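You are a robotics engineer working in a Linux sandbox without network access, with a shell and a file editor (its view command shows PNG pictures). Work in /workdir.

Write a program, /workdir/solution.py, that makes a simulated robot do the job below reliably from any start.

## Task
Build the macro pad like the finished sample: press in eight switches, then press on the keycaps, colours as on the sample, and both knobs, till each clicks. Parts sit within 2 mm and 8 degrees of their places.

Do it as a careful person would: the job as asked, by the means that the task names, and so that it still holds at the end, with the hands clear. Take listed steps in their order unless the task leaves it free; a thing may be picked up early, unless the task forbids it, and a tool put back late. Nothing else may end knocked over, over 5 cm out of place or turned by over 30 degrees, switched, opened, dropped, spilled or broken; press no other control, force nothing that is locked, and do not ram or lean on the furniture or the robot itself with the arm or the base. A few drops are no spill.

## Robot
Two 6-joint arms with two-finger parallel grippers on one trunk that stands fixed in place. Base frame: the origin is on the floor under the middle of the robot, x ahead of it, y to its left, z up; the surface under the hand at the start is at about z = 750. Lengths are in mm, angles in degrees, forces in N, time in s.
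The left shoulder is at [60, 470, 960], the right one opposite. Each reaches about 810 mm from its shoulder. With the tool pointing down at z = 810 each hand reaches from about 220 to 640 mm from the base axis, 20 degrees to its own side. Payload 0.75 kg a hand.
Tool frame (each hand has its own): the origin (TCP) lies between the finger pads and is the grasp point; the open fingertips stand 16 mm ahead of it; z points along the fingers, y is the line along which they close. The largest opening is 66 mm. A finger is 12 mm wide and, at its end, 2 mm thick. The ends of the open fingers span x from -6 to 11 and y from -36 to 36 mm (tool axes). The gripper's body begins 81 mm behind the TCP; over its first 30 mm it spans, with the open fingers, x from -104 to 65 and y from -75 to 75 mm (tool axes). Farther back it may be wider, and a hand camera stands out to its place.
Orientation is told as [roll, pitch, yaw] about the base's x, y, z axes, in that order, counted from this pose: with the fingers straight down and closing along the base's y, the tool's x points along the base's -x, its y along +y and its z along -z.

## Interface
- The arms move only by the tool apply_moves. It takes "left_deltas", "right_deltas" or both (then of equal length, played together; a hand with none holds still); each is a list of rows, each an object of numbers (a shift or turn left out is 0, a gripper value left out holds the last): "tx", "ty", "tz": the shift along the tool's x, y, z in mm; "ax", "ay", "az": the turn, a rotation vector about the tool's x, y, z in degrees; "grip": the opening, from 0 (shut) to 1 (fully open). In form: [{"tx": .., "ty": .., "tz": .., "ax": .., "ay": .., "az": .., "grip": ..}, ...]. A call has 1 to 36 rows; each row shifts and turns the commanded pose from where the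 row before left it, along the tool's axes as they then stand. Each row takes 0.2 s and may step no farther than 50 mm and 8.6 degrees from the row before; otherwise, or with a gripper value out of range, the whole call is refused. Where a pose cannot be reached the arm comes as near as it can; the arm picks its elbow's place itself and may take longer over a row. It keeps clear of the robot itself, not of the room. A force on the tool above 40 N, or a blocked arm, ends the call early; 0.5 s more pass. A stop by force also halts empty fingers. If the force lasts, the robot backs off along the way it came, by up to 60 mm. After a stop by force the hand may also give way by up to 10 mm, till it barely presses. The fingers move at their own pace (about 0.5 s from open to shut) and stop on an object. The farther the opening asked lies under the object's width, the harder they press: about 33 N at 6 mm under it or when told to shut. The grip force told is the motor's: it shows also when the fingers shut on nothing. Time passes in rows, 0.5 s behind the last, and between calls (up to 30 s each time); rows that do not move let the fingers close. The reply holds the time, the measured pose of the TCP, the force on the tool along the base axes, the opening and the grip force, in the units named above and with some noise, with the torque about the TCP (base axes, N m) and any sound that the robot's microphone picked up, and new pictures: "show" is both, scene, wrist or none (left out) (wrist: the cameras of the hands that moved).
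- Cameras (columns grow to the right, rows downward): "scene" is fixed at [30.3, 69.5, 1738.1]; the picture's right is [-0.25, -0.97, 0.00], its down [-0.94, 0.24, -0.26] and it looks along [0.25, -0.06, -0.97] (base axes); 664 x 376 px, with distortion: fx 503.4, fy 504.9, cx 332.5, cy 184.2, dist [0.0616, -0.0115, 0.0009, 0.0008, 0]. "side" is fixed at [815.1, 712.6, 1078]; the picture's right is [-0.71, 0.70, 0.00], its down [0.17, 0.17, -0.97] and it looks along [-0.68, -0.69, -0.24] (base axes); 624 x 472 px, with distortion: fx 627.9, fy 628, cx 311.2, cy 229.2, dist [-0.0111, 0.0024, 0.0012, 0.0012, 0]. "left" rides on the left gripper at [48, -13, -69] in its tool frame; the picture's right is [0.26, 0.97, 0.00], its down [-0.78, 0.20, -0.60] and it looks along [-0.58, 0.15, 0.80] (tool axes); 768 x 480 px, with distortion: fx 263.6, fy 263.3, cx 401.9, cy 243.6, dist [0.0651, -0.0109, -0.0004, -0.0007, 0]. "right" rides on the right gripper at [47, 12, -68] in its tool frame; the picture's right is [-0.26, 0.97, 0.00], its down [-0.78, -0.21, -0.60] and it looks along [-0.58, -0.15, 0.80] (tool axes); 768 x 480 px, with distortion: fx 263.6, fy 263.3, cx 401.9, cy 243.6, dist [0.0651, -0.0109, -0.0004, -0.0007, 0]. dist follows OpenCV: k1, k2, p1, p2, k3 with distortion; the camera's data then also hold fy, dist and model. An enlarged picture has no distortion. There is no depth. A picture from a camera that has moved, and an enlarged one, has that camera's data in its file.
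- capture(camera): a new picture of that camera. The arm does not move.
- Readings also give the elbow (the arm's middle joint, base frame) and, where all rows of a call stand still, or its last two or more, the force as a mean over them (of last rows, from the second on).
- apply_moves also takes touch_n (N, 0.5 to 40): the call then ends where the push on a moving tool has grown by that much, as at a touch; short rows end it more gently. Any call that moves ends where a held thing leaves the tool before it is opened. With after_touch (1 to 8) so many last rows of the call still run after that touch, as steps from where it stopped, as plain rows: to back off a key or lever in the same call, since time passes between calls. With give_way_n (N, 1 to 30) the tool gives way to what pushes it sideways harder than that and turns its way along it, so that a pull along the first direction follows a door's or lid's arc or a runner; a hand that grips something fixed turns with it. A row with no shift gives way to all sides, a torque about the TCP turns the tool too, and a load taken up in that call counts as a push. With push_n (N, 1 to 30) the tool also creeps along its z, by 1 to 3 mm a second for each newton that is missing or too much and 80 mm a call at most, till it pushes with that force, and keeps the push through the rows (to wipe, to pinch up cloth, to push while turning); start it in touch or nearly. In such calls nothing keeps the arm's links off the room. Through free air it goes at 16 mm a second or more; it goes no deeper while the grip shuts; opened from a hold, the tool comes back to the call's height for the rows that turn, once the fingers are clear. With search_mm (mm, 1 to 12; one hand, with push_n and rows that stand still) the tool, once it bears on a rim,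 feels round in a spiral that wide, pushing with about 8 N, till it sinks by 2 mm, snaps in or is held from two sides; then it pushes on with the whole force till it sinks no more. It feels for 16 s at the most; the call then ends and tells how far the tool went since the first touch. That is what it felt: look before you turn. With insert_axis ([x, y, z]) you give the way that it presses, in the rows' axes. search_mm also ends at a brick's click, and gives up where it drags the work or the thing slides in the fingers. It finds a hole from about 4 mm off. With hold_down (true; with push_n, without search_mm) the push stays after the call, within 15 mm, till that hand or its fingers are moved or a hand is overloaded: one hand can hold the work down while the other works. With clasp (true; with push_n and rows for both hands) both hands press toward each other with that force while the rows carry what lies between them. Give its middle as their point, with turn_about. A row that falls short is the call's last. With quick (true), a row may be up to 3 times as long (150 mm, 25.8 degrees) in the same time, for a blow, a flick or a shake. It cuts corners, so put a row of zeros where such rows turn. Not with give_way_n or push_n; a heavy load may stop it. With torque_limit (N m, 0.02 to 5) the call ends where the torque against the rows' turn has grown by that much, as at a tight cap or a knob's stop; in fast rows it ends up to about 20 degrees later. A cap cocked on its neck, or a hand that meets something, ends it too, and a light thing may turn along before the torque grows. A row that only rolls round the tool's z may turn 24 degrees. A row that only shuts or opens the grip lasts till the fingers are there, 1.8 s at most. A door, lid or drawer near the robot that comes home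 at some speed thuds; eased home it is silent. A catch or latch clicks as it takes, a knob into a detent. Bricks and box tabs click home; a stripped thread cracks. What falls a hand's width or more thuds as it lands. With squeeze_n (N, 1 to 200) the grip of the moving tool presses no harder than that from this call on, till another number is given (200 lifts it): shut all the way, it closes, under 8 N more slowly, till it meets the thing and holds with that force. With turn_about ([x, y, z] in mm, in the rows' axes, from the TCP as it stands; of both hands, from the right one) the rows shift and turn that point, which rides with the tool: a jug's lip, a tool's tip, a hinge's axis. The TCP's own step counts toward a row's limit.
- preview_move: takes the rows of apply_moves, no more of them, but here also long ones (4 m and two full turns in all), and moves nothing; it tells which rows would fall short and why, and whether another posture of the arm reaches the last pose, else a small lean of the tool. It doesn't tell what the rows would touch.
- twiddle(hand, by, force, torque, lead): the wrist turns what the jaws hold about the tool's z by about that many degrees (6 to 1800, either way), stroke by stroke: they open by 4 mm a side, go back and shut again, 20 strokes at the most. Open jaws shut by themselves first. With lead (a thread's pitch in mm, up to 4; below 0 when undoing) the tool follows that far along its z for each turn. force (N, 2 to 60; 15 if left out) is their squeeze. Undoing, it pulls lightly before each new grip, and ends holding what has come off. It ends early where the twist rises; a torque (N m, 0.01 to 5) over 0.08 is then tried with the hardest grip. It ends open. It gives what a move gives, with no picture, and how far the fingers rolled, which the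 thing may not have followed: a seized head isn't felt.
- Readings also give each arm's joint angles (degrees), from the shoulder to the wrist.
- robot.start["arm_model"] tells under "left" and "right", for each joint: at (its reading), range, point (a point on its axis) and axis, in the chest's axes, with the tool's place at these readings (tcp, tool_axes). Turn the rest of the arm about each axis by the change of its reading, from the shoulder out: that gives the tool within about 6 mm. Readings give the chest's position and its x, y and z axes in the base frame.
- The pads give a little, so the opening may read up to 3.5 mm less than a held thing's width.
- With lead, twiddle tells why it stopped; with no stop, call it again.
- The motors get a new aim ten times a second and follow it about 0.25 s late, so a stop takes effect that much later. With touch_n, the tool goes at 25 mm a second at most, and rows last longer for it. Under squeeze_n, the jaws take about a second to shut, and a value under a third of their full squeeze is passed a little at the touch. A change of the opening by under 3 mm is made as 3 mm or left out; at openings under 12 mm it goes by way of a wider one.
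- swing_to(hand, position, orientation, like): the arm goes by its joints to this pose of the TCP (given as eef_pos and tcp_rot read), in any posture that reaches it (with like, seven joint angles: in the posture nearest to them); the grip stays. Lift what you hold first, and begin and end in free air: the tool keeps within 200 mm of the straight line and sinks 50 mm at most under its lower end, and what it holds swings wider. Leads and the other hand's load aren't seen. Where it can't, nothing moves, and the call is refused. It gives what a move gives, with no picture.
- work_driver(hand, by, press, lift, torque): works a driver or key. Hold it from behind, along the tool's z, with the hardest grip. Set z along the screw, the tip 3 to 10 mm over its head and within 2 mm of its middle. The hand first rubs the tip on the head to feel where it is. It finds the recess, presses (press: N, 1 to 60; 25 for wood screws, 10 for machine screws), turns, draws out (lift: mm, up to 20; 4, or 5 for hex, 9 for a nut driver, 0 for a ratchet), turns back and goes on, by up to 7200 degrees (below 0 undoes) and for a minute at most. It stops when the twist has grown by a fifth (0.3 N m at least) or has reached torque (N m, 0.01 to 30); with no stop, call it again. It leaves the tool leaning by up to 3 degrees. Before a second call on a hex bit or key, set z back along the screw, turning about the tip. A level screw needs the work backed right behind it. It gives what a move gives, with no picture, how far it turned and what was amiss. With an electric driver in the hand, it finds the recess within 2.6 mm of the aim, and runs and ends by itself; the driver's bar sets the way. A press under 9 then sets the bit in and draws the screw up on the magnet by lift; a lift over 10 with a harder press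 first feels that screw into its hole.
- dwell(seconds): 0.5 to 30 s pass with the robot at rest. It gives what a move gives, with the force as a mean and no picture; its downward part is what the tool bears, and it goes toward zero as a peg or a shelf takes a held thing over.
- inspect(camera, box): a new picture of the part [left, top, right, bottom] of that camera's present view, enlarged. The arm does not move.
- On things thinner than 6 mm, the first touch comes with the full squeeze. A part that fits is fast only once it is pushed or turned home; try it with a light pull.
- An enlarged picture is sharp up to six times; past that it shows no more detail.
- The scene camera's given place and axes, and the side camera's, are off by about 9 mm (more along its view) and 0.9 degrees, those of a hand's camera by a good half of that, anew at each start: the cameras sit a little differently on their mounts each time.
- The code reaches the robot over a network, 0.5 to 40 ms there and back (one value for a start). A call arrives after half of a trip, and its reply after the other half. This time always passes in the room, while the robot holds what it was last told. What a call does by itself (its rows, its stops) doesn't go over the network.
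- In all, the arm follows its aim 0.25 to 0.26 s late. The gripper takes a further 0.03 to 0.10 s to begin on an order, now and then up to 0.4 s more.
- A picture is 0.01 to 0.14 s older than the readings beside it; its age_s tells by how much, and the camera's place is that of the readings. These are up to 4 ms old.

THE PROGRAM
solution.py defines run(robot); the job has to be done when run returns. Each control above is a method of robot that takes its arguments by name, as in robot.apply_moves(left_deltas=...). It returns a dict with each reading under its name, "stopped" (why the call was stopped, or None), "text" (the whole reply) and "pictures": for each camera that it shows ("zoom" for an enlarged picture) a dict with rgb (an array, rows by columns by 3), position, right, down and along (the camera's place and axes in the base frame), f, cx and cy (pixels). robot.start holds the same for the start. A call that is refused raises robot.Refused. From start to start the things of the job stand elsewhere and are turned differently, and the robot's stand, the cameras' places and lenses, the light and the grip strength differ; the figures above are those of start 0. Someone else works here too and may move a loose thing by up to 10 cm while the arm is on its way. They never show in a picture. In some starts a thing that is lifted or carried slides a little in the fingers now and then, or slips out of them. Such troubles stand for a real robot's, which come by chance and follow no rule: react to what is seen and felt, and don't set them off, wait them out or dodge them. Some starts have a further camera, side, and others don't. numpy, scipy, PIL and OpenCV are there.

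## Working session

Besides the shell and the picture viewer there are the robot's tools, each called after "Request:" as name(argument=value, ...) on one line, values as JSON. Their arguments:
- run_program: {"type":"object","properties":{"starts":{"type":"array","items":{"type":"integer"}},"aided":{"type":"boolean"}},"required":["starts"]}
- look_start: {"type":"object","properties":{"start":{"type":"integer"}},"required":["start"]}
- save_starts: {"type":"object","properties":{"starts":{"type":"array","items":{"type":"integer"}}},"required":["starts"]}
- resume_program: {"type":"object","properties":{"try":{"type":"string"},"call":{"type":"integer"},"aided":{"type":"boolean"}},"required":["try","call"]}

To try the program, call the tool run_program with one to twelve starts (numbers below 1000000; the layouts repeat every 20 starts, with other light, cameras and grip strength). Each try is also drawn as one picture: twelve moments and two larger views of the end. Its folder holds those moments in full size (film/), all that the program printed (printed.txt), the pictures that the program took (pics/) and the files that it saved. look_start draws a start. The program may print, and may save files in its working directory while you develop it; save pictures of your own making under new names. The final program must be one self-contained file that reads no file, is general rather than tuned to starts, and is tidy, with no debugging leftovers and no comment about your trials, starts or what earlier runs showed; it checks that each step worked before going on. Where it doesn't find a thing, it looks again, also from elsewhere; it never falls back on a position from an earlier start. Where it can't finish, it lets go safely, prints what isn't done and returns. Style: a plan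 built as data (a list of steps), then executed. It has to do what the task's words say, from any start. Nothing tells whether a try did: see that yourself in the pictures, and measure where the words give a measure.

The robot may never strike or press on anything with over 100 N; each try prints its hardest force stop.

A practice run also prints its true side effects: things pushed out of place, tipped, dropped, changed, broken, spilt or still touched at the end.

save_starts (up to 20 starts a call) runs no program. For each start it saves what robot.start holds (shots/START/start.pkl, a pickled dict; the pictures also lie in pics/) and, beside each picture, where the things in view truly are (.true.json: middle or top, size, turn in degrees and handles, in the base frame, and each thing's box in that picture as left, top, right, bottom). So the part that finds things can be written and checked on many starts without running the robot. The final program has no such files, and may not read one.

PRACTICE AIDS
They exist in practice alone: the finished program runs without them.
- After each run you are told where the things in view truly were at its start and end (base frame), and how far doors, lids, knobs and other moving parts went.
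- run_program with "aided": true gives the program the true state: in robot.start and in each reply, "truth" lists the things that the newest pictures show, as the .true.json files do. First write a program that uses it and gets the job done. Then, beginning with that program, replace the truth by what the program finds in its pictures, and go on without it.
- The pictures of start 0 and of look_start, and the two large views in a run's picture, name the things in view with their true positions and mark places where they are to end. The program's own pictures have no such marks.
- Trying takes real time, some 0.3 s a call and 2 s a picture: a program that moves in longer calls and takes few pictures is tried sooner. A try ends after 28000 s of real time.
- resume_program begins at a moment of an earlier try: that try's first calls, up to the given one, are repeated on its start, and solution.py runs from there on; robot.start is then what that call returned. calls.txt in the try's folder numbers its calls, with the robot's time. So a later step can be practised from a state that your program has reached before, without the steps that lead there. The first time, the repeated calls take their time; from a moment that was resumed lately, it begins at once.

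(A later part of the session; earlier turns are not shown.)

View /workdir/dev/o.png

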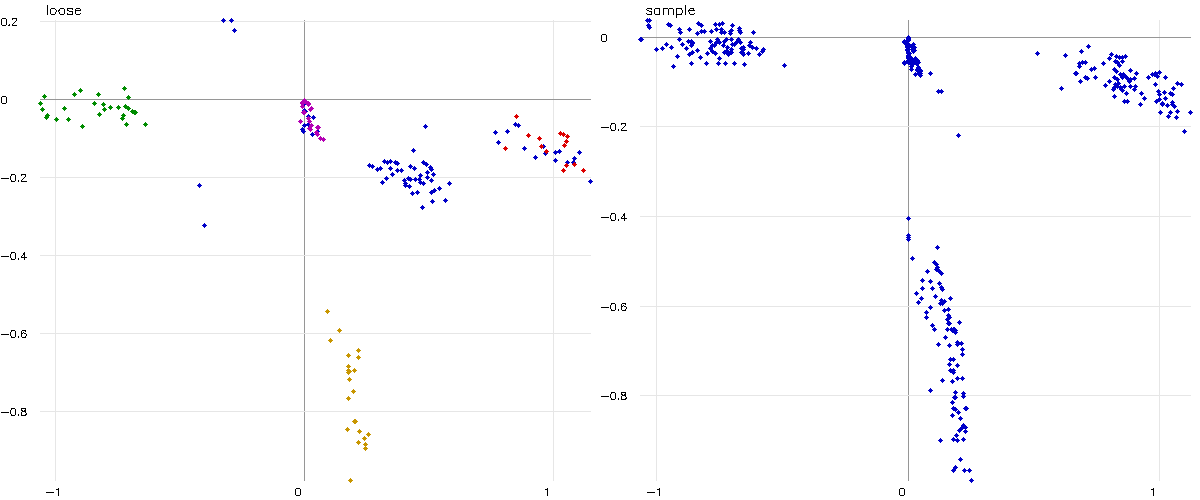

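```bash
cd /workdir; ls . src dev; wc -l src/*; cat src/00* 2>/dev/null; cat src/10_base.py src/20_shapes.py
```

```text
.:
dev
pics
runs
shots
solution.py
src
start0

dev:
a1.py
a2.py
build.py
calib.pkl
core.py
dbg.py
exp1.py
exp2.py
exp3.py
exp4.py
exp5.py
exp6.py
exp7.py
explib.py
fing.pkl
g1.py
g2.py
g3.py
g4.py
g5.py
g6.py
g7.py
ident.py
k1.py
k2.py
k3.py
k4.py
lib0.py
m0.png
m12.png
m18.png
m2.py
m3.py
m6.png
mont.py
o.png
p1.py
p2.py
p3.pkl
p3.py
p4.py
p5.py
plot.py
r1.py
sm.py
summ.py
sv.py
t1.py
t2.py
t3.py
t4.py
t5.py
t6.py

src:
10_base.py
20_shapes.py
30_fit.py
35_find.py
40_chain.py
50_arm.py
   87 src/10_base.py
  142 src/20_shapes.py
  176 src/30_fit.py
  122 src/35_find.py
  201 src/40_chain.py
  241 src/50_arm.py
  969 total
import itertools
from dataclasses import dataclass, field

import cv2
import numpy as np
from scipy.spatial import ConvexHull
from scipy.spatial.transform import Rotation

# ---------------------------------------------------------------- geometry

UP = np.array([0.0, 0.0, 1.0])
TOOL_DOWN = np.diag([-1.0, 1.0, -1.0])


def unit(v):
    v = np.asarray(v, float)
    return v / (np.linalg.norm(v, axis=-1, keepdims=True) + 1e-12)


def rot(degrees):
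    """Rotation matrix of a rotation vector."""
    return cv2.Rodrigues(np.radians(np.asarray(degrees, float)))[0]


def rotvec(R):
    return Rotation.from_matrix(R[:3, :3]).as_rotvec(degrees=True)


def rot_between(a, b):
    """The smallest rotation that takes direction a to direction b."""
    axis = np.cross(a, b)
    return rot(unit(axis) * np.degrees(np.arctan2(np.linalg.norm(axis), np.dot(a, b))))


def angle(a, b):
    return float(np.degrees(np.arccos(np.clip(unit(a) @ unit(b), -1, 1))))


def pose(p=(0, 0, 0), R=None):
    T = np.eye(4)
    T[:3, 3] = p
    if R is not None:
        T[:3, :3] = R
    return T


def flat_pose(p, yaw=0.0):
    return pose(p, rot([0, 0, yaw]))


def inv(T):
    return pose(-T[:3, :3].T @ T[:3, 3], T[:3, :3].T)


def apply(T, points):
    return np.asarray(points, float) @ T[:3, :3].T + T[:3, 3]


def shifted(T, d):
    return pose(T[:3, 3] + d, T[:3, :3])


def gap(A, B):
    """Shift (mm) and turn (degrees) that take pose A to pose B, in their common frame."""
    return np.r_[B[:3, 3] - A[:3, 3], rotvec(B[:3, :3] @ A[:3, :3].T)]


def moved(T, d):
    return pose(T[:3, 3] + d[:3], rot(d[3:]) @ T[:3, :3])


def yaw_of(T):
    return float(np.degrees(np.arctan2(T[1, 0], T[0, 0])))


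def wrap(degrees, period=360):
    return (degrees + period / 2) % period - period / 2


def box_corners(*spans):
    return np.array(list(itertools.product(*spans)), float)


def norm(v):
    return float(np.linalg.norm(v))


# ---------------------------------------------------------------- shapes of the things (mm)

DESK = 750.0
PLATE_HEIGHT = 18.0
CASE_HALF = np.array([64.0, 46.0])
KEYS = [np.array([-45.0 + 19.05 * i, y]) for y in (-27.0, 27.0) for i in range(4)]
SHAFTS = [np.array([45.0, y]) for y in (-24.0, 24.0)]
ANY, BRIGHT, DARK, RED, BLUE = range(5)  # how the inner side of an edge differs from the outer one


def ring(half, radius, z, centre=(0, 0), steps=5):
    """Corners of a rounded rectangle, anticlockwise."""
    t = np.radians(np.arange(4)[:, None] * 90 + np.linspace(0, 90, steps)).ravel()
    corner = np.repeat([[1, 1], [-1, 1], [-1, -1], [1, -1]], steps, 0) * (np.asarray(half) - radius)
    return np.c_[corner + radius * np.c_[np.cos(t), np.sin(t)] + centre, np.full(len(t), z)]


def circle(radius, z, centre=(0, 0), steps=32):
    t = np.arange(steps) * 2 * np.pi / steps
    return np.c_[radius * np.c_[np.cos(t), np.sin(t)] + centre, np.full(steps, z)]


def edges(loop, kind=ANY, step=1.0, margin=0.0):
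    """Samples along a closed loop. Each row: point, tangent, kind of edge."""
    span = np.roll(loop, -1, 0) - loop
    length = np.linalg.norm(span, axis=1)
    keep = length > 2 * margin + 0.25
    loop, span, length = loop[keep], span[keep], length[keep]
    count = np.maximum(1, np.round((length - 2 * margin) / step)).astype(int)
    side = np.repeat(np.arange(len(loop)), count)
    share = (np.arange(len(side)) - (np.cumsum(count) - count)[side] + 0.5) / count[side]
    tangent = unit(span)[side]
    along = margin + share * (length[side] - 2 * margin)
    return np.c_[loop[side] + tangent * along[:, None], tangent, np.full(len(side), kind)]


class Solid:
    """A convex body."""

    def __init__(self, *loops):
        self.corners = np.vstack(loops)
        self.planes = np.unique(ConvexHull(self.corners).equations.round(4), axis=0)

    def hides(self, points, eye, margin):
        """Which points have this body, grown by margin, between them and the eye."""
        depth = margin - self.planes[:, 3] - points @ self.planes[:, :3].T
        rate = (eye - points) @ self.planes[:, :3].T
        cut = depth / np.where(abs(rate) < 1e-9, 1e-9, rate)
        return np.where(rate < 0, cut, 0).max(1) < np.where(rate > 0, cut, 1).min(1)

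    def outline(self, eye, step=1.0):
        """Edge samples along the silhouette, anticlockwise as seen from the eye."""
        axes = rot_between(UP, unit(eye - self.corners.mean(0)))
        rays = (self.corners - eye) @ axes
        flat = (1000 * rays[:, :2] / -rays[:, 2:]).astype(np.float32)
        return edges(self.corners[cv2.convexHull(flat, returnPoints=False).ravel()], ANY, step)


@dataclass(eq=False)
class Shape:
    name: str
    solids: list  # the bodies that it is made of
    creases: np.ndarray  # edge samples that are fixed on it
    outlined: list = field(default_factory=list)  # the bodies whose silhouettes count as edges
    lowest: float = -np.inf  # edges below this z don't count

    def __post_init__(self):
        self.corners = np.vstack([s.corners for s in self.solids])
        self.height = self.corners[:, 2].max()
        self.centre = (self.corners.min(0) + self.corners.max(0)) / 2

    def hides(self, points, eye, margin):
        return np.any([s.hides(points, eye, margin) for s in self.solids], axis=0)

    def samples(self, eye):
        rows = np.vstack([self.creases] + [s.outline(eye) for s in self.outlined])
        rows = rows[rows[:, 2] > self.lowest]
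        return rows[~self.hides(rows[:, :3], eye, -0.08)]


def make_switch():
    base = Solid(ring(6.9, 0.5, 0.0), ring(6.9, 0.5, 5.0))
    flange = Solid(ring(7.8, 0.8, 5.0), ring(7.8, 0.8, 6.0))
    top = Solid(ring(7.35, 0.8, 6.0), ring(6.5, 1.0, 11.15), ring(6.08, 0.8, 11.58))
    bars = [Solid(ring(h, 0.1, 11.6, steps=2), ring(h, 0.1, 15.17, steps=2)) for h in ((2.0, 0.66), (0.66, 2.0))]
    creases = np.vstack([
        edges(ring(3.32, 0, 11.6), RED, 0.5, 0.4),
        edges(ring(6.08, 0.8, 11.58), BRIGHT, 1.2, 0.3),
        edges(ring(6.5, 1.0, 11.15), ANY, 1.2, 0.3),
        edges(ring(7.8, 0.8, 6.0), ANY, 1.0, 0.3),
        edges(ring(7.8, 0.8, 5.0), BRIGHT, 1.2, 0.3)])
    return Shape("switch", [base, flange, top] + bars, creases, bars)


def make_cap():
    body = Solid(ring(9.0, 1.08, 0.0), ring(8.82, 1.08, 2.47), ring(7.25, 1.95, 10.87))
    return Shape("cap", [body], edges(ring(7.25, 1.95, 10.87), ANY, 1.0), [body])


def make_knob():
    body = Solid(circle(9.5, 0.0), circle(10.0, 0.6), circle(10.0, 15.0), circle(9.04, 16.0))
    return Shape("knob", [body], np.vstack([edges(circle(9.04, 16.0, steps=48)), edges(circle(10.0, 15.0))]), [body])


def make_case():
    """Its origin is the middle of the plate's top; x points to the knobs' end."""
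    body = Solid(ring(CASE_HALF, 4.0, -PLATE_HEIGHT), ring(CASE_HALF, 4.0, -0.8), ring(CASE_HALF - 0.8, 3.5, -0.01))
    shafts = [Solid(circle(3.0, 0.0, c, 12), circle(3.0, 11.6, c, 12), circle(2.4, 12.0, c, 12)) for c in SHAFTS]
    creases = [edges(ring((35.0, 10.0), 0, 0.0, (-16.42, 0)), ANY, 2.0, 1.0),
               edges(ring(CASE_HALF - 0.3, 4.0, -0.35), BLUE, 4.0, 1.0)]
    creases += [edges(ring(7.75, 0, 0.0, c), DARK, 2.2, 1.0) for c in KEYS]
    creases += [edges(circle(5.5, 1.5, c, 16), ANY, 3.0) for c in SHAFTS]
    creases += [edges(circle(1.95, 0.05, (x, y), 8), ANY, 3.0) for x in (-59.55, 59.55) for y in (-41.5, 41.5)]
    return Shape("case", [body] + shafts, np.vstack(creases))


def make_sample():
    """The case with all its caps and knobs on."""
    tops = [Solid(apply(seat, shape.corners)) for shape in (CAP, KNOB) for seat in SEATS[shape]]
    return Shape("sample", CASE.solids + tops, CASE.creases[CASE.creases[:, 6] != DARK],
                 [top for top in tops if top.corners[:, 0].max() > 40])


SWITCH, CAP, KNOB, CASE = make_switch(), make_cap(), make_knob(), make_case()
SEATS = {SWITCH: [pose([*c, -5.0]) for c in KEYS], CAP: [pose([*c, 5.3]) for c in KEYS],
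         KNOB: [pose([*c, 2.0]) for c in SHAFTS]}
SAMPLE = make_sample()


def finger(side, opening):
    """The last 14 mm of one finger, in the tool's frame."""
    tip = np.array([[7.85, 0, 16], [7.85, 1.53, 16], [-2.14, 1.53, 16], [-2.14, 0, 16]])
    slope = np.array([[0.15, 0.09, -1], [0.19, 0.46, -1], [-0.34, 0.46, -1], [-0.34, 0.09, -1]])
    return (np.vstack([tip, tip + 45 * slope]) + [0, opening / 2 - 0.09, 0]) * [1, side, 1]


def make_fingers(opening):
    """Both fingers, in the tool's frame. Only their ends have edges, as they bulge farther up."""
    bodies = [Solid(finger(side, opening)) for side in (-1, 1)]
    return Shape("fingers", bodies, np.zeros((0, 7)), bodies, lowest=2.0)
```

```bash
cd /workdir; cat src/30_fit.py src/35_find.py
```

```text
# ---------------------------------------------------------------- fitting shapes to pictures

CONTRAST = np.array([[0, 0, 0], [0.58, 0.58, 0.58], [-0.58, -0.58, -0.58], [0.82, -0.41, -0.41], [-0.71, 0, 0.71]])


class View:
    """An undistorted picture together with the believed pose of its camera."""

    def __init__(self, picture, camera):
        self.rgb = picture["rgb"]
        self.f = picture["f"]
        self.centre = np.array([picture["cx"], picture["cy"]])
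        self.camera = camera
        self.soft = cv2.GaussianBlur(np.sqrt(self.rgb.astype(np.float32) + 6), (0, 0), 0.8)

    def reduced(self, point, scale):
        """The same view with no more than so many pixels per mm at a point."""
        share = scale / self.scale(point)
        if share > 0.9:
            return self
        rgb = cv2.resize(self.rgb, None, fx=share, fy=share, interpolation=cv2.INTER_AREA)
        cx, cy = (self.centre + 0.5) * share - 0.5
        return View({"rgb": rgb, "f": self.f * share, "cx": cx, "cy": cy}, self.camera)

    @property
    def eye(self):
        return self.camera[:3, 3]

    def project(self, points):
        p = apply(inv(self.camera), points)
        return p[..., :2] / np.maximum(p[..., 2:], 1.0) * self.f + self.centre

    def rays(self, pixels):
        flat = (np.asarray(pixels, float) - self.centre) / self.f
        return np.concatenate([flat, np.ones_like(flat[..., :1])], -1) @ self.camera[:3, :3].T

    def on_level(self, pixels, z):
        """Where the pixels' rays meet the height z."""
        rays = self.rays(pixels)
        return self.eye + rays * (z - self.eye[2]) / np.minimum(rays[..., 2:], -1e-3)

    def inside(self, pixels, margin=2):
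        size = np.array(self.rgb.shape[1::-1])
        return np.all((pixels > margin) & (pixels < size - 1 - margin), axis=-1)

    def scale(self, point):
        """Pixels per mm at a point."""
        return self.f / max(apply(inv(self.camera), point)[2], 1.0)

    def read(self, pixels, image=None):
        pixels = pixels.astype(np.float32)
        image = self.soft if image is None else image
        return cv2.remap(image, pixels[..., 0], pixels[..., 1], cv2.INTER_LINEAR, borderMode=cv2.BORDER_REPLICATE)

    def covered(self, points, blockers, margin=0.6):
        """Which points lie behind one of the (shape, pose) pairs."""
        hidden = np.zeros(len(points), bool)
        for shape, T in blockers:
            back = inv(T)
            hidden |= shape.hides(apply(back, points), apply(back, self.eye), margin)
        return hidden


class Edges:
    """The picture's edge strength across each visible edge sample of a shape at a pose."""

    def __init__(self, view, shape, T, reach, blockers=()):
        rows = shape.samples(apply(inv(T), view.eye))
        self.total = len(rows)
        points = apply(T, rows[:, :3])
        pixels = view.project(points)
        keep = view.inside(pixels, 3) & ~view.covered(points, blockers)
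        self.rows, self.points, self.pixels = rows[keep], points[keep], pixels[keep]
        self.view, self.reach = view, int(np.ceil(reach))
        if len(self.rows) < 8:
            raise Lost(f"too little of the {shape.name} is in view")
        tangent = unit(view.project(self.points + 0.1 * self.rows[:, 3:6] @ T[:3, :3].T) - self.pixels)
        self.normal = np.c_[-tangent[:, 1], tangent[:, 0]]
        across = np.arange(-self.reach - 2, self.reach + 3)
        line = self.pixels[:, None] + across[:, None] * self.normal[:, None]
        profile = sum(view.read(line + k * tangent[:, None]) for k in (-1.5, 0, 1.5)) / 3
        step = profile[:, :-2] - profile[:, 2:]
        kind = self.rows[:, 6].astype(int)
        signed = np.maximum(np.einsum("nsc,nc->ns", step, CONTRAST[kind]), 0)
        self.strength = np.where((kind == ANY)[:, None], np.linalg.norm(step, axis=2), signed)
        self.strength *= view.inside(line[:, 1:-1], 0)

    def jacobian(self, points, pivot):
        """Pixels across each edge per mm and per degree (about the pivot) of the shape's motion."""
        axes = self.view.camera[:3, :3]
        p = (points - self.view.eye) @ axes
        pull = np.c_[self.normal, -(self.normal * p[:, :2]).sum(1) / p[:, 2]] * self.view.f / p[:, 2:]
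        pull = pull @ axes.T
        return np.c_[pull, np.radians(np.cross(points - pivot, pull))]

    def peaks(self, count=4, floor=0.3):
        """Offsets and strengths of the strongest edges across each sample."""
        a, b, c = self.strength[:, :-2], self.strength[:, 1:-1], self.strength[:, 2:]
        height = np.where((b >= a) & (b > c) & (b > floor), b, 0)
        offset = np.arange(-self.reach, self.reach + 1) + 0.5 * (a - c) / np.minimum(a - 2 * b + c, -1e-6)
        best = np.argsort(-height, axis=1)[:, :count]
        return np.take_along_axis(offset, best, 1), np.take_along_axis(height, best, 1)

    def votes(self, offsets, blur):
        """How well edges are met if the samples move by these offsets (one row of them for each guess)."""
        place, height = self.peaks(6)
        grid = np.arange(-self.reach - 1, self.reach + 2)
        near = np.exp(-0.5 * ((grid[:, None] - place[:, None]) / blur) ** 2)
        merit = (near * (height / (height + 1.0))[:, None]).max(2)
        merit[:, [0, -1]] = 0
        index = np.clip(np.rint(offsets).astype(int) + self.reach + 1, 0, len(grid) - 1)
        return merit[np.arange(len(merit)), index].mean(-1)


class Lost(Exception):
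    """Something wasn't found where it was looked for."""


@dataclass
class Fit:
    pose: np.ndarray
    score: float  # share of the visible edge samples that lie on an edge of the picture
    visible: float  # share of the edge samples that nothing else hides
    spread: np.ndarray  # covariance of shift and turn about the shape's centre


def information(shift, turn, axes=np.eye(3)):
    """Inverse covariance of a pose, from its standard deviations along the given axes."""
    result = np.zeros((6, 6))
    result[:3, :3] = axes @ np.diag(1 / (np.ones(3) * shift) ** 2) @ axes.T
    result[3:, 3:] = axes @ np.diag(1 / (np.ones(3) * turn) ** 2) @ axes.T
    return result


def refine(view, shape, T, prior, info, blockers=(), reaches=(6, 3, 2)):
    """Pull the shape onto the picture's edges, held near the prior pose by the information matrix."""
    middle = pose(shape.centre)
    for reach in reaches:
        seen = Edges(view, shape, T, reach + 1, blockers)
        place, height = seen.peaks()
        merit = height / (height + 0.7)
        index = np.arange(len(place))
        for width in np.geomspace(0.7 * reach, max(0.3 * reach, 0.7), 4):
            points = apply(T, seen.rows[:, :3])
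            miss = place - ((view.project(points) - seen.pixels) * seen.normal).sum(1)[:, None]
            weight = merit / (1 + (miss / width) ** 2) ** 2
            pick = weight.argmax(1)
            miss, weight = miss[index, pick], weight[index, pick]
            J = seen.jacobian(points, apply(T, shape.centre))
            noise = max(width, 0.8) ** 2
            H = J.T @ (J * weight[:, None]) / noise + info
            pull = J.T @ (weight * miss) / noise + info @ gap(T @ middle, prior @ middle)
            T = moved(T @ middle, np.linalg.solve(H, pull)) @ inv(middle)
    hit = (merit[index, pick] > 0) * np.exp(-0.5 * (miss / 0.8) ** 2) * np.sqrt(merit[index, pick])
    return Fit(T, float(hit.mean()), len(hit) / seen.total, np.linalg.inv(H))


def locate(view, shape, guess, info, blockers=(), reach=4.0, tries=3, prior=None):
    """Search up to reach mm around the guess, then refine the best few places."""
    pivot = apply(guess, shape.centre)
    scale = view.scale(pivot)
    span = max(reach * scale, 3.0)
    seen = Edges(view, shape, guess, 1.42 * span, blockers)
    pitch = max(1.0, span / 14)
    steps = np.arange(-np.ceil(span / pitch), np.ceil(span / pitch) + 1) * pitch
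    shifts = np.stack(np.meshgrid(steps, steps), -1)
    score = seen.votes(shifts @ seen.normal.T, max(1.5, pitch)).astype(np.float32)
    tops = np.argwhere(score == cv2.dilate(score, np.ones((3, 3))))
    tops = sorted(tops, key=lambda ij: -score[tuple(ij)])[:tries]
    fits = []
    for ij in tops:
        start = shifted(guess, view.camera[:3, :2] @ shifts[tuple(ij)] / scale)
        fits.append(refine(view, shape, start, guess if prior is None else prior, info, blockers))
    return max(fits, key=lambda fit: fit.score)


# ---------------------------------------------------------------- finding things in pictures


class Map:
    """A view redrawn as if from straight above, true to scale at one level. Rows run along x, columns along y."""

    def __init__(self, view, centre, half, scale):
        x, y = (np.arange(-h, h, 1 / scale) for h in half)
        self.points = np.stack(np.meshgrid(x, y, [0.0], indexing="ij"), -1)[:, :, 0] + centre
        self.scale = scale
        view = view.reduced(centre, 1.4 * scale)
        pixels = view.project(self.points)
        self.valid = view.inside(pixels, 1)
        self.rgb = view.read(pixels, view.rgb).astype(np.float32)

    def offsets(self, half):
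        """The x and y (mm) of the cells of a square filter."""
        steps = np.arange(-int(half * self.scale), int(half * self.scale) + 1) / self.scale
        return np.stack(np.meshgrid(steps, steps, indexing="ij"), -1)

    def mean(self, image, mask):
        """The image's mean under a mask, for each place of the mask."""
        return cv2.filter2D(image, -1, (mask / mask.sum()).astype(np.float32), borderType=cv2.BORDER_REPLICATE)

    def peaks(self, merit, floor, spacing):
        """The cells where the merit is highest within spacing mm, best first."""
        size = 2 * int(spacing * self.scale) + 1
        tops = (merit == cv2.dilate(merit, np.ones((size, size)))) & (merit > floor) & self.valid
        return sorted(map(tuple, np.argwhere(tops)), key=lambda cell: -merit[cell])


def pad_guesses(view, centre):
    """Rough poses of whatever has a pad's blue rim."""
    top = Map(view, np.r_[centre[:2], DESK + PLATE_HEIGHT], (260, 340), 0.5)
    blueness = np.clip(np.log((top.rgb[..., 2] + 8) / (top.rgb[..., 0] + 8)), -0.4, 0.3) * top.valid
    yaws = np.arange(0, 180, 6)
    merits = []
    for yaw in yaws:
        beyond = (abs(top.offsets(100) @ rot([0, 0, yaw])[:2, :2]) - CASE_HALF).max(-1)
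        merits.append(top.mean(blueness, abs(beyond + 4) < 4) - top.mean(blueness, abs(beyond - 10) < 6))
    merits = np.array(merits)
    return [flat_pose(top.points[cell], yaws[merits[:, cell[0], cell[1]].argmax()])
            for cell in top.peaks(merits.max(0), 0.2, 40)[:4]]


def fit_pad(view, shape, guesses, blockers=(), reach=12.0):
    """Coarse to fine, so that the camera's pose may be some degrees off."""
    centre = guesses[0][:3, 3]
    coarse = view.reduced(centre, 1.0)
    fit = max((locate(coarse, shape, guess, information([15, 15, 8], [4, 4, 8]), blockers, reach) for guess in guesses),
              key=lambda f: f.score)
    for finer in dict.fromkeys([view.reduced(centre, 2.0), view]):
        fit = refine(finer, shape, fit.pose, fit.pose, information(10, 5), blockers)
    return fit


def tones(rgb):
    """Redness, blueness and brightness, on scales on which shading and wood grain are small."""
    r, g, b = np.moveaxis(np.log(np.asarray(rgb, np.float32) + 12), -1, 0)
    return np.stack([r - g, 0.7 * (b - g), 0.35 * np.maximum(r, g)], -1)


def spots(view, centre, half, level=DESK + 9):
    """Places where something of a part's size, and not dark, stands out from all around it; the clearest first."""
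    top = Map(view, np.r_[centre[:2], level], half, 1.0)
    image = tones(top.rgb)
    sharp, smooth = cv2.GaussianBlur(image, (0, 0), 0.9), cv2.GaussianBlur(image, (0, 0), 2.4)
    contrasts = []
    for direction in np.radians(np.arange(0, 360, 36)):
        step = np.float32([[1, 0, 19 * np.cos(direction)], [0, 1, 19 * np.sin(direction)]])
        difference = sharp - cv2.warpAffine(smooth, step, smooth.shape[1::-1], borderMode=cv2.BORDER_REPLICATE)
        contrasts.append(np.linalg.norm(difference, axis=-1))
    light = np.clip(1 + (sharp[..., 2] - np.median(sharp[top.valid, 2]) + 0.1) / 0.15, 0, 1)
    merit = top.mean(np.sort(contrasts, axis=0)[1:4].mean(0) * light, np.linalg.norm(top.offsets(7), axis=-1) < 7)
    merit = cv2.GaussianBlur(merit, (0, 0), 2.0)
    return [(top.points[cell], merit[cell]) for cell in top.peaks(merit, 0.09, 9)]


def upright(shape, point):
    """Poses of a part that stands with its middle at a point, at every turn that looks different."""
    return [flat_pose(point - shape.centre, yaw) for yaw in ([0] if shape is KNOB else [0, 30, 60])]


def tilted(shape, T, degrees, ways):
    """The pose tilted about the part's middle in so many directions."""
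    turns = [rot([0, 0, yaw]) @ [degrees, 0, 0] for yaw in np.arange(ways) * 360 / ways]
    return [moved(T @ pose(shape.centre), np.r_[0, 0, 0, turn]) @ pose(-shape.centre) for turn in turns]


def fit_part(view, shape, guesses, blockers=(), reach=6.0, depths=(0,), slack=(2.0, 6.0)):
    """The best fit from several guesses, each tried at several depths. The slack is in height and in tilt."""
    centre = apply(guesses[0], shape.centre)
    coarse = view.reduced(centre, 3.0)
    held = information([10, 10, 0.5 * slack[0]], [0.5 * slack[1], 0.5 * slack[1], 15])
    loose = information([10, 10, 2 * slack[0]], [slack[1], slack[1], 15])
    fits = [locate(coarse, shape, shifted(guess, depth * unit(centre - view.eye)), held, blockers, reach, 2)
            for guess in guesses for depth in depths]
    fits = sorted(fits, key=lambda f: -f.score)[:3]
    for finer in dict.fromkeys([view.reduced(centre, 6.0), view]):
        fits = [refine(finer, shape, fit.pose, fit.pose, loose, blockers) for fit in fits]
    return max(fits, key=lambda f: f.score)


def face(view, T, height, half=5.0):
    """The colours on a square in the middle of a part's top, 0.25 mm apart."""
    steps = np.arange(-half, half + 0.1, 0.25)
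    points = np.stack(np.meshgrid(steps, steps, [height]), -1)[:, :, 0]
    return view.read(view.project(apply(T, points)), view.rgb)


def hue(view, T):
    """The colour of a cap's top, whatever its brightness."""
    return tones(np.median(face(view, T, CAP.height), axis=(0, 1)))[:2]


def lettering(view, T):
    """How strongly thin strokes show on a cap's top."""
    grey = cv2.GaussianBlur(np.log(face(view, T, CAP.height, 5.5).mean(-1, dtype=np.float32) + 20), (0, 0), 1.0)
    size = np.ones((7, 7))
    return np.percentile(cv2.morphologyEx(grey, cv2.MORPH_CLOSE, size) - cv2.morphologyEx(grey, cv2.MORPH_OPEN, size), 96)
```

```bash
cd /workdir; cat src/40_chain.py src/50_arm.py
```

```text
# ---------------------------------------------------------------- kinematics and calibration

JOINTS = [0, 1, 3, 4, 5, 6]  # the third of the seven angles that are read is no joint
# How far the readings may be off: joint zeros, the camera's mount (shift, turn), the arm's foot (shift, turn).
DOUBT = np.array([1.0, 0.5, 0.5, 3.0, 2.0, 3.0, 4.0, 4.0, 8.0, 0.4, 0.4, 0.4, 2.0, 2.0, 3.0, 0.3, 0.3, 0.3])
NEAREST, FARTHEST = 190.0, 590.0  # the useful distances of the wrist from the shoulder
SIGHTING_NOISE = np.diag([0.25] * 3 + [0.12] * 3) ** 2


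def square_up(axes):
    u, _, vt = np.linalg.svd(np.array(axes, float).T)
    return u @ vt


def pose_from(position, orientation):
    return pose(position, Rotation.from_euler("xyz", orientation, degrees=True).as_matrix() @ TOOL_DOWN)


def tool_as_read(reply, side):
    return pose_from(reply[side + "_eef_pos"], reply[side + "_tcp_rot"])


def camera_as_read(picture):
    return pose(picture["position"], square_up([picture["right"], picture["down"], picture["along"]]))


def twists(axes, points, at):
    """Shift (mm) and turn (degrees) at a point for one degree about each of the given lines, as columns."""
    return np.c_[np.radians(np.cross(axes, at - points)), axes].T


def free_motions(T, at):
    """The same for the six motions of a frame."""
    return np.c_[np.r_[T[:3, :3], np.zeros((3, 3))], twists(T[:3, :3].T, T[:3, 3], at)]


def turn_covariance(R, spread):
    both = np.kron(np.eye(2), R)
    return both @ spread @ both.T


@dataclass(eq=False)
class Mark:
    """A thing that lies flat at a known height, which the calibration rests on."""
    pose: np.ndarray


@dataclass
class Sighting:
    q: np.ndarray
    pose: np.ndarray  # of the thing, in the camera's frame
    centre: np.ndarray  # the point that the spread is about, in the thing's frame
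    spread: np.ndarray  # in the camera's axes
    mark: Mark  # None for the hand's own fingers


class Chain:
    """An arm's kinematics, together with the errors of its readings as learnt from the hand's camera."""

    def __init__(self, start, side):
        model = start["arm_model"][side]
        chest = pose(start["chest position"], square_up(start["chest axes"]))
        self.at = np.array(model["at"])[JOINTS]
        self.range = np.array(model["range"])[JOINTS]
        self.points = apply(chest, np.array(model["point"])[JOINTS])
        self.axes = unit(np.array(model["axis"])[JOINTS]) @ chest[:3, :3].T
        self.tool_at = chest @ pose(model["tcp"], square_up(model["tool_axes"]))
        self.shoulder = self.points[1]
        self.mount = inv(tool_as_read(start, side)) @ camera_as_read(start["pictures"][side])
        self.forget()

    def forget(self):
        self.errors = np.zeros(len(DOUBT))
        self.spread = np.diag(DOUBT ** 2)
        self.frame = pose()  # a level shift and turn that makes this arm's places agree with the other arm's
        self.sightings, self.misfit = [], 0.0

    def forward(self, q):
        """The tool's pose as it would be read, and the joints' axes and points."""
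        R, shift = np.eye(3), np.zeros(3)
        axes, points = np.empty((6, 3)), np.empty((6, 3))
        for i in range(6):
            axes[i], points[i] = R @ self.axes[i], R @ self.points[i] + shift
            R = R @ rot(self.axes[i] * (q[i] - self.at[i]))
            shift = points[i] - R @ self.points[i]
        return pose(shift, R) @ self.tool_at, axes, points

    def jacobian(self, q):
        T, axes, points = self.forward(q)
        return twists(axes, points, T[:3, 3])

    def backward(self, T, q):
        """The joint angles near q at which the tool would read T; None if there are none."""
        q = np.array(q, float)
        for _ in range(40):
            now, axes, points = self.forward(q)
            J = twists(axes, points, now[:3, 3])
            step = np.linalg.solve(J.T @ J + 1e-4 * np.eye(6), J.T @ gap(now, T))
            size = abs(step).max()
            q += step * min(1.0, 25 / (size + 1e-9))
            if size < 2e-3:
                return q if norm(gap(now, T)) < 0.1 else None
        return None

    @property
    def foot(self):
        return self.frame @ moved(pose(self.shoulder), self.errors[12:]) @ pose(-self.shoulder)

    @property
    def true_mount(self):
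        return self.mount @ moved(pose(), self.errors[6:12])

    def tool(self, q):
        """Where the tool truly is at the angles q."""
        return self.foot @ self.forward(q + self.errors[:6])[0]

    def camera(self, q):
        return self.tool(q) @ self.true_mount

    def angles_for(self, T, q):
        """The angles near q that truly bring the tool to T; None if it is out of reach."""
        q = self.backward(inv(self.foot) @ T, q + self.errors[:6])
        return None if q is None else q - self.errors[:6]

    def sensitivity(self, q, at):
        """How a point that is fixed to the camera moves with each of the errors."""
        T, axes, points = self.forward(q + self.errors[:6])
        foot = self.foot
        return np.c_[twists(axes @ foot[:3, :3].T, apply(foot, points), at),
                     free_motions(foot @ T @ self.true_mount, at), free_motions(self.frame @ pose(self.shoulder), at)]

    def stretch(self, T):
        """How far the wrist is from the shoulder if the tool is at T."""
        return norm(apply(inv(self.foot) @ T @ inv(self.tool_at), self.points[5]) - self.shoulder)

    def heading(self, point):
        """The direction from the shoulder to a point, seen from above."""
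        return float(np.degrees(np.arctan2(point[1] - self.shoulder[1], point[0] - self.shoulder[0])))

    def posture(self, T):
        """The elbow-up angles that truly bring the tool to T, well within the joints' ranges; else None."""
        if not NEAREST < self.stretch(T) < FARTHEST:
            return None
        q = self.at.copy()
        swing = wrap(self.heading(T[:3, 3]) - self.heading(self.tool_at[:3, 3]))
        q[0] += swing * self.axes[0, 2]
        q[5] += wrap(yaw_of(T) - yaw_of(self.tool_at) - swing) * self.axes[5, 2]
        q = self.angles_for(T, q)
        if q is None:
            return None
        q[5] = wrap(q[5])
        return q if np.all((q > self.range[:, 0] + 8) & (q < self.range[:, 1] - 8)) and q[4] > 20 else None

    def align(self, own, other):
        """Take on the frame in which a mark, seen here at one pose, has the other."""
        change = other @ inv(own)
        self.frame = change @ self.frame
        for mark in {s.mark for s in self.sightings if s.mark}:
            mark.pose = change @ mark.pose

    def learn(self, q, view, shape, fit, mark):
        """Take in one more sighting of a mark or of the fingers, and adjust the errors and the marks to all."""
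        back = inv(view.camera)
        spread = 3 * turn_covariance(back[:3, :3], fit.spread) + SIGHTING_NOISE
        self.sightings.append(Sighting(q, back @ fit.pose, shape.centre, spread, mark))
        if len(self.sightings) > 45:
            del self.sightings[12]
        for _ in range(3 if len(self.sightings) < 12 else 1):
            self.misfit = self.adjust()

    def adjust(self):
        """One step of least squares; returns by how many standard deviations the worst sighting was off."""
        marks = list(dict.fromkeys(s.mark for s in self.sightings if s.mark))
        count = len(DOUBT)
        H = np.diag(np.r_[1 / DOUBT ** 2, np.full(3 * len(marks), 1e-6)])
        pull, worst = -H[:, :count] @ self.errors, 0.0
        for s in self.sightings:
            tool = self.tool(s.q)
            camera = tool @ self.true_mount
            seen = camera @ s.pose @ pose(s.centre)
            J = np.zeros((6, len(H)))
            J[:, :count] = self.sensitivity(s.q, seen[:3, 3])
            if s.mark:
                J[[0, 1, 5], count + 3 * marks.index(s.mark) + np.arange(3)] = -1
            else:
                J[:, :6] = J[:, 12:] = 0
            miss = gap(seen, (s.mark.pose if s.mark else tool) @ pose(s.centre))
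            weight = np.linalg.inv(turn_covariance(camera[:3, :3], s.spread))
            worst = max(worst, miss @ weight @ miss)
            if len(self.sightings) > 4 and s.mark:
                weight /= 1 + miss @ weight @ miss / 20
            H += J.T @ weight @ J
            pull += J.T @ weight @ miss
        step = np.linalg.solve(H, pull)
        self.errors += step[:count]
        self.spread = np.linalg.inv(H)[:count, :count]
        for mark, (x, y, yaw) in zip(marks, step[count:].reshape(-1, 3)):
            mark.pose = moved(mark.pose, np.array([x, y, 0, 0, 0, yaw]))
        return np.sqrt(worst)


# ---------------------------------------------------------------- moving an arm

FULL_OPENING = 66.0
# How far each joint rests from its aim (degrees) after it has slid downward, and after it has slid upward.
USUAL_LAG = np.array([[0.18, 2.2, 0.65, 0.22, 0.35, 0.25], [-0.14, 0.25, -0.25, -0.25, -0.2, -0.15]])
STIFFNESS = np.array([4.7, 4.7, 4.7, 1.55, 1.55, 1.55])  # N m per degree
SHOULDER_DOWN = np.array([0, 1.0, 0, 0, 0, 0])
STAND_FRONT, STAND_TOP = 186.0, 826.0
WHOLE_PICTURE = (0, 0, 768, 480)


class Unreachable(Exception):
    """The arm can't take a pose."""


def between(A, B, share):
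    return moved(A, share * gap(A, B))


def tool_turn(yaw, lean=0.0):
    """The tool pointing down, turned by yaw and then leant about its closing line (its camera rises)."""
    return rot([0, 0, yaw]) @ TOOL_DOWN @ rot([0, lean, 0])


def hand_points(opening):
    """Points that span the gripper's body, its camera and the bulges of its fingers, in the tool's frame."""
    return np.vstack([box_corners((-104, 65), (-75, 75), (-81,)), box_corners((36, 64), (-26, 26), (-58,)),
                      box_corners((-22, 20), (-opening / 2 - 36, opening / 2 + 36), (-46,)),
                      box_corners((-6, 11), (-opening / 2 - 3, opening / 2 + 3), (16,))])


def clear_of_stand(T, opening):
    """How far the hand stays from the slab that the arms stand on."""
    points = apply(T, hand_points(opening))
    return np.maximum(points[:, 0] - STAND_FRONT, points[:, 2] - STAND_TOP).min()


class Arm:
    """Moves one hand to true poses, allowing for the errors of the readings and for the joints' friction."""

    def __init__(self, robot, side):
        self.robot, self.side = robot, side
        self.chain = Chain(robot.start, side)
        self.lag = USUAL_LAG.copy()
        self.sounds = []
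        self.note(robot.start)
        self.lose_aim()

    def note(self, reply):
        self.reply = reply
        rough = np.array(reply[self.side + "_joint angles"])[JOINTS]
        exact = self.chain.backward(tool_as_read(reply, self.side), rough)
        self.q = rough if exact is None else exact
        self.opening = reply[self.side + "_opening"]
        self.force = np.array(reply[self.side + "_ft_force"])
        self.sounds += [line for line in reply["text"].splitlines() if line.startswith("heard")]
        return reply

    @property
    def tool(self):
        return self.chain.tool(self.q)

    def lose_aim(self):
        """After a stop the motors aim at about the measured pose."""
        self.aim, self.commanded, self.adrift = self.q.copy(), self.chain.forward(self.q)[0], True

    def resync(self):
        """In free air: set the motors' aim outright, as rows only tell steps."""
        self.aim = self.q - self.lag.mean(0)
        T = self.chain.forward(self.aim)[0]
        position = T[:3, 3].round(1).tolist()
        turn = Rotation.from_matrix(T[:3, :3] @ TOOL_DOWN).as_euler("xyz", degrees=True).round(1).tolist()
        self.note(self.robot.swing_to(hand=self.side, position=position, orientation=turn,
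                                      like=np.insert(self.aim, 2, 0).tolist()))
        self.commanded, self.adrift = pose_from(position, turn), False

    def send(self, aims, grip=None, **options):
        """Play a list of joint aims, one row each, or more where a step is too long."""
        rows = []
        for aim in aims:
            goal = self.chain.forward(aim)[0]
            whole = gap(self.commanded, goal)
            for left in range(int(max(norm(whole[:3]) / 48, norm(whole[3:]) / 8.4)) + 1, 0, -1):
                shift, turn = gap(self.commanded, goal).reshape(2, 3) / left @ self.commanded[:3, :3]
                shift, turn = shift.round(1), turn.round(2)
                rows.append(dict(zip(("tx", "ty", "tz", "ax", "ay", "az"), np.r_[shift, turn].tolist())))
                self.commanded = self.commanded @ pose(shift, rot(turn))
        if grip is not None:
            rows[0]["grip"] = float(np.clip(grip / FULL_OPENING, 0, 1))
        self.aim = np.array(aims[-1])
        for first in range(0, len(rows), 36):
            self.note(self.robot.apply_moves(**{self.side + "_deltas": rows[first:first + 36]}, **options))
            if self.reply["stopped"]:
                self.lose_aim()
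                break
        return self.reply

    def aim_for(self, q, sliding):
        """Aim beyond q by as much as friction holds back joints that slide up (1), down (-1) or not at all."""
        return q - self.lag.mean(0) - sliding * (self.lag[1] - self.lag[0]) / 2

    def follow(self, track, learn=0.3, **options):
        """Go through a list of joint angles, and learn from where the joints come to rest."""
        aims, q, sliding, before = [], self.q, np.zeros(6), self.q
        for goal in track:
            sliding = np.clip(sliding + (goal - q) / 0.06, -1, 1)
            aims.append(self.aim_for(goal, sliding))
            q = goal
        if not self.send(aims, **options)["stopped"]:
            stirred = np.ptp(np.vstack([track, before]), axis=0) > 0.3
            for joint in np.flatnonzero((abs(sliding) == 1) & stirred):
                way = int(sliding[joint] > 0)
                self.lag[way, joint] += learn * np.clip(self.q[joint] - q[joint], -1, 1)
        return self.reply

    def angles_for(self, T, near=None):
        q = self.chain.angles_for(T, self.q if near is None else near)
        if q is None:
            raise Unreachable(f"the {self.side} hand can't get to {T[:3, 3].round()}")
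        return q

    def trace(self, q, goals, pace, ending=()):
        """Joint angles along straight lines through the goals, pace mm apart; the last steps are those given."""
        track, T = [], self.chain.tool(q)
        for goal in goals:
            whole = gap(T, goal)
            length = max(norm(whole[:3]), norm(whole[3:]) * pace / 7.5, 1e-3)
            rests = [rest for rest in np.cumsum([0, *ending]) if rest < length] if goal is goals[-1] else [0]
            count = int((length - rests[-1]) / pace) + 1
            for rest in [*np.linspace(length, rests[-1], count + 1)[1:], *rests[-2::-1]]:
                q = self.angles_for(between(T, goal, 1 - rest / length), q)
                track.append(q)
            T = goal
        return track

    def go(self, *goals, pace=40.0, fine=False, **options):
        """Go along straight lines; a fine move ends slowly."""
        track = self.trace(self.q, goals, pace, (3, 3, 3, 6) if fine else (5,))
        return self.follow(track, 0.6 if fine else 0.25, **options)

    def raised(self, q, height):
        """The angles that have the tool straight above where it is at q, at the height or as near as can be."""
        T = self.chain.tool(q)
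        for rise in np.arange(height - T[2, 3], 0, -15):
            if self.chain.stretch(shifted(T, rise * UP)) < FARTHEST + 8:
                higher = self.chain.angles_for(shifted(T, rise * UP), q)
                if higher is not None:
                    return higher
        return q

    def travel(self, q, height, pace=40.0, **options):
        """Go to the angles q: up to the height, across by the joints, and down."""
        if self.adrift:
            self.resync()
        up, over = self.raised(self.q, height), self.raised(q, height)
        track = [] if up is self.q else self.trace(self.q, [self.chain.tool(up)], pace)
        sweep = [self.chain.tool(up + share * (over - up)) for share in np.linspace(0, 1, 9)]
        length = sum(max(norm(gap(A, B)[:3]), norm(gap(A, B)[3:]) * pace / 7.5) for A, B in zip(sweep, sweep[1:]))
        shares = np.linspace(0, 1, int(length / pace) + 2)[1:]
        if over is q and length > 10:
            shares = np.r_[shares * (1 - 5 / length), 1]
        track += [self.raised(up + share * (over - up), height) for share in shares]
        if over is not q:
            track += self.trace(over, [self.chain.tool(q)], pace, (5,))
        return self.follow(track, 0.25, **options)

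    def viewpoint(self, target, distance, turn=0.0, lean=0.0, aside=0.0):
        """Angles at which the camera sees the target from that distance, a little beyond the fingertips.

        The turn is counted from the arm's own direction, and the tool leans outward as far as the reach demands.
        """
        eye = self.chain.true_mount[:3, 3]
        sight = eye + distance * unit([-0.25, -0.05 * np.sign(eye[1]), 1])
        outward = rot([0, 0, self.chain.heading(target)])
        for more in (0, 6, -6, 12, -12, 18, 24, 30, 36, 42, 48):
            R = outward @ rot([aside, -lean - more, 0]) @ tool_turn(turn)
            T = pose(target - R @ sight, R)
            q = self.chain.posture(T)
            if q is not None and clear_of_stand(T, FULL_OPENING) > 0:
                return q
        raise Unreachable(f"the {self.side} hand can't look at {np.round(target)}")

    def swing_at(self, point):
        """Where a point of the tool is, and how it moves per degree of each joint."""
        p = apply(self.tool, point)
        return p, self.chain.sensitivity(self.q, p)[:3, :6]

    def line_up(self, point, spot, height, slacks):
        """Hover so that lowering the shoulder alone takes the tool's point through the spot; returns the miss."""
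        for slack in slacks:
            p, J = self.swing_at(point)
            drop = J[:, 1] / -J[2, 1]
            miss = (p + (p[2] - spot[2]) * drop - spot)[:2]
            if norm(miss) < slack and abs(p[2] - spot[2] - height) < 0.6 * height + 0.3:
                break
            start = spot - height * drop
            change = np.r_[np.linalg.solve(J[:, :3], start - p), 0, 0, 0]
            rise = np.linalg.solve(self.chain.jacobian(self.q), np.r_[UP, 0, 0, 0]) * [0, 1, 1, 0, 1, 0]
            rise[[1, 2]] = np.linalg.solve(J[:, :3], UP - J[:, 4] * rise[4])[[1, 2]]
            aside = np.zeros(6)
            if abs(change[0]) * norm(J[:, 0]) > 0.6 * slack:
                aside[0] = -0.05
            else:
                change[0] = 0
            self.follow([self.q + change + h * (rise + aside) for h in (12, 12, 9, 6, 3, 0)], 0.6)
        return miss

    def lower(self, point, level, force=0.0, steps=2):
        """Lower the tool's point to a level by the shoulder, and lean on it straight down with a force."""
        p, J = self.swing_at(point)
        q = self.q + SHOULDER_DOWN * max(0.0, (level - p[2]) / J[2, 1])
        aim = self.aim_for(q, SHOULDER_DOWN) - np.degrees(J[2]) * force / 1000 / STIFFNESS
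        first = self.aim_for(self.q, SHOULDER_DOWN) if self.aim[1] < self.q[1] - self.lag[1, 1] else self.aim
        return self.send([first + (aim - first) * (i + 1) / steps for i in range(steps)])

    def set_grip(self, opening, **options):
        row = {"grip": float(np.clip(opening / FULL_OPENING, 0, 1))}
        if self.note(self.robot.apply_moves(**{self.side + "_deltas": [row]}, **options))["stopped"]:
            self.lose_aim()
        return self.reply

    def look(self, box=WHOLE_PICTURE):
        """An undistorted picture of a part of the hand camera's view."""
        picture = self.robot.inspect(camera=self.side, box=[int(v) for v in box])["pictures"]["zoom"]
        q = self.chain.backward(camera_as_read(picture) @ inv(self.chain.mount), self.q)
        self.q = self.q if q is None else q
        return View(picture, self.chain.camera(self.q))

    def box_around(self, points, least=128):
        """The part of the hand camera's view that holds the points, in the shape of a picture."""
        lens = self.robot.start["pictures"][self.side]
        p = apply(inv(self.chain.camera(self.q)), points)
        flat = p[:, :2] / np.maximum(p[:, 2:], 10.0)
        r2 = np.minimum((flat ** 2).sum(1, keepdims=True), 3.0)
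        pixels = flat * (1 + lens["dist"][0] * r2 + lens["dist"][1] * r2 ** 2) * lens["f"] + [lens["cx"], lens["cy"]]
        low, high = pixels.min(0), pixels.max(0)
        half = np.array([0.5, 0.3125]) * np.clip(max(high[0] - low[0], 1.6 * (high[1] - low[1])), least, 768)
        middle = np.clip((low + high) / 2, half, np.array(WHOLE_PICTURE[2:]) - half)
        return np.r_[middle - half, middle + half].round()
```

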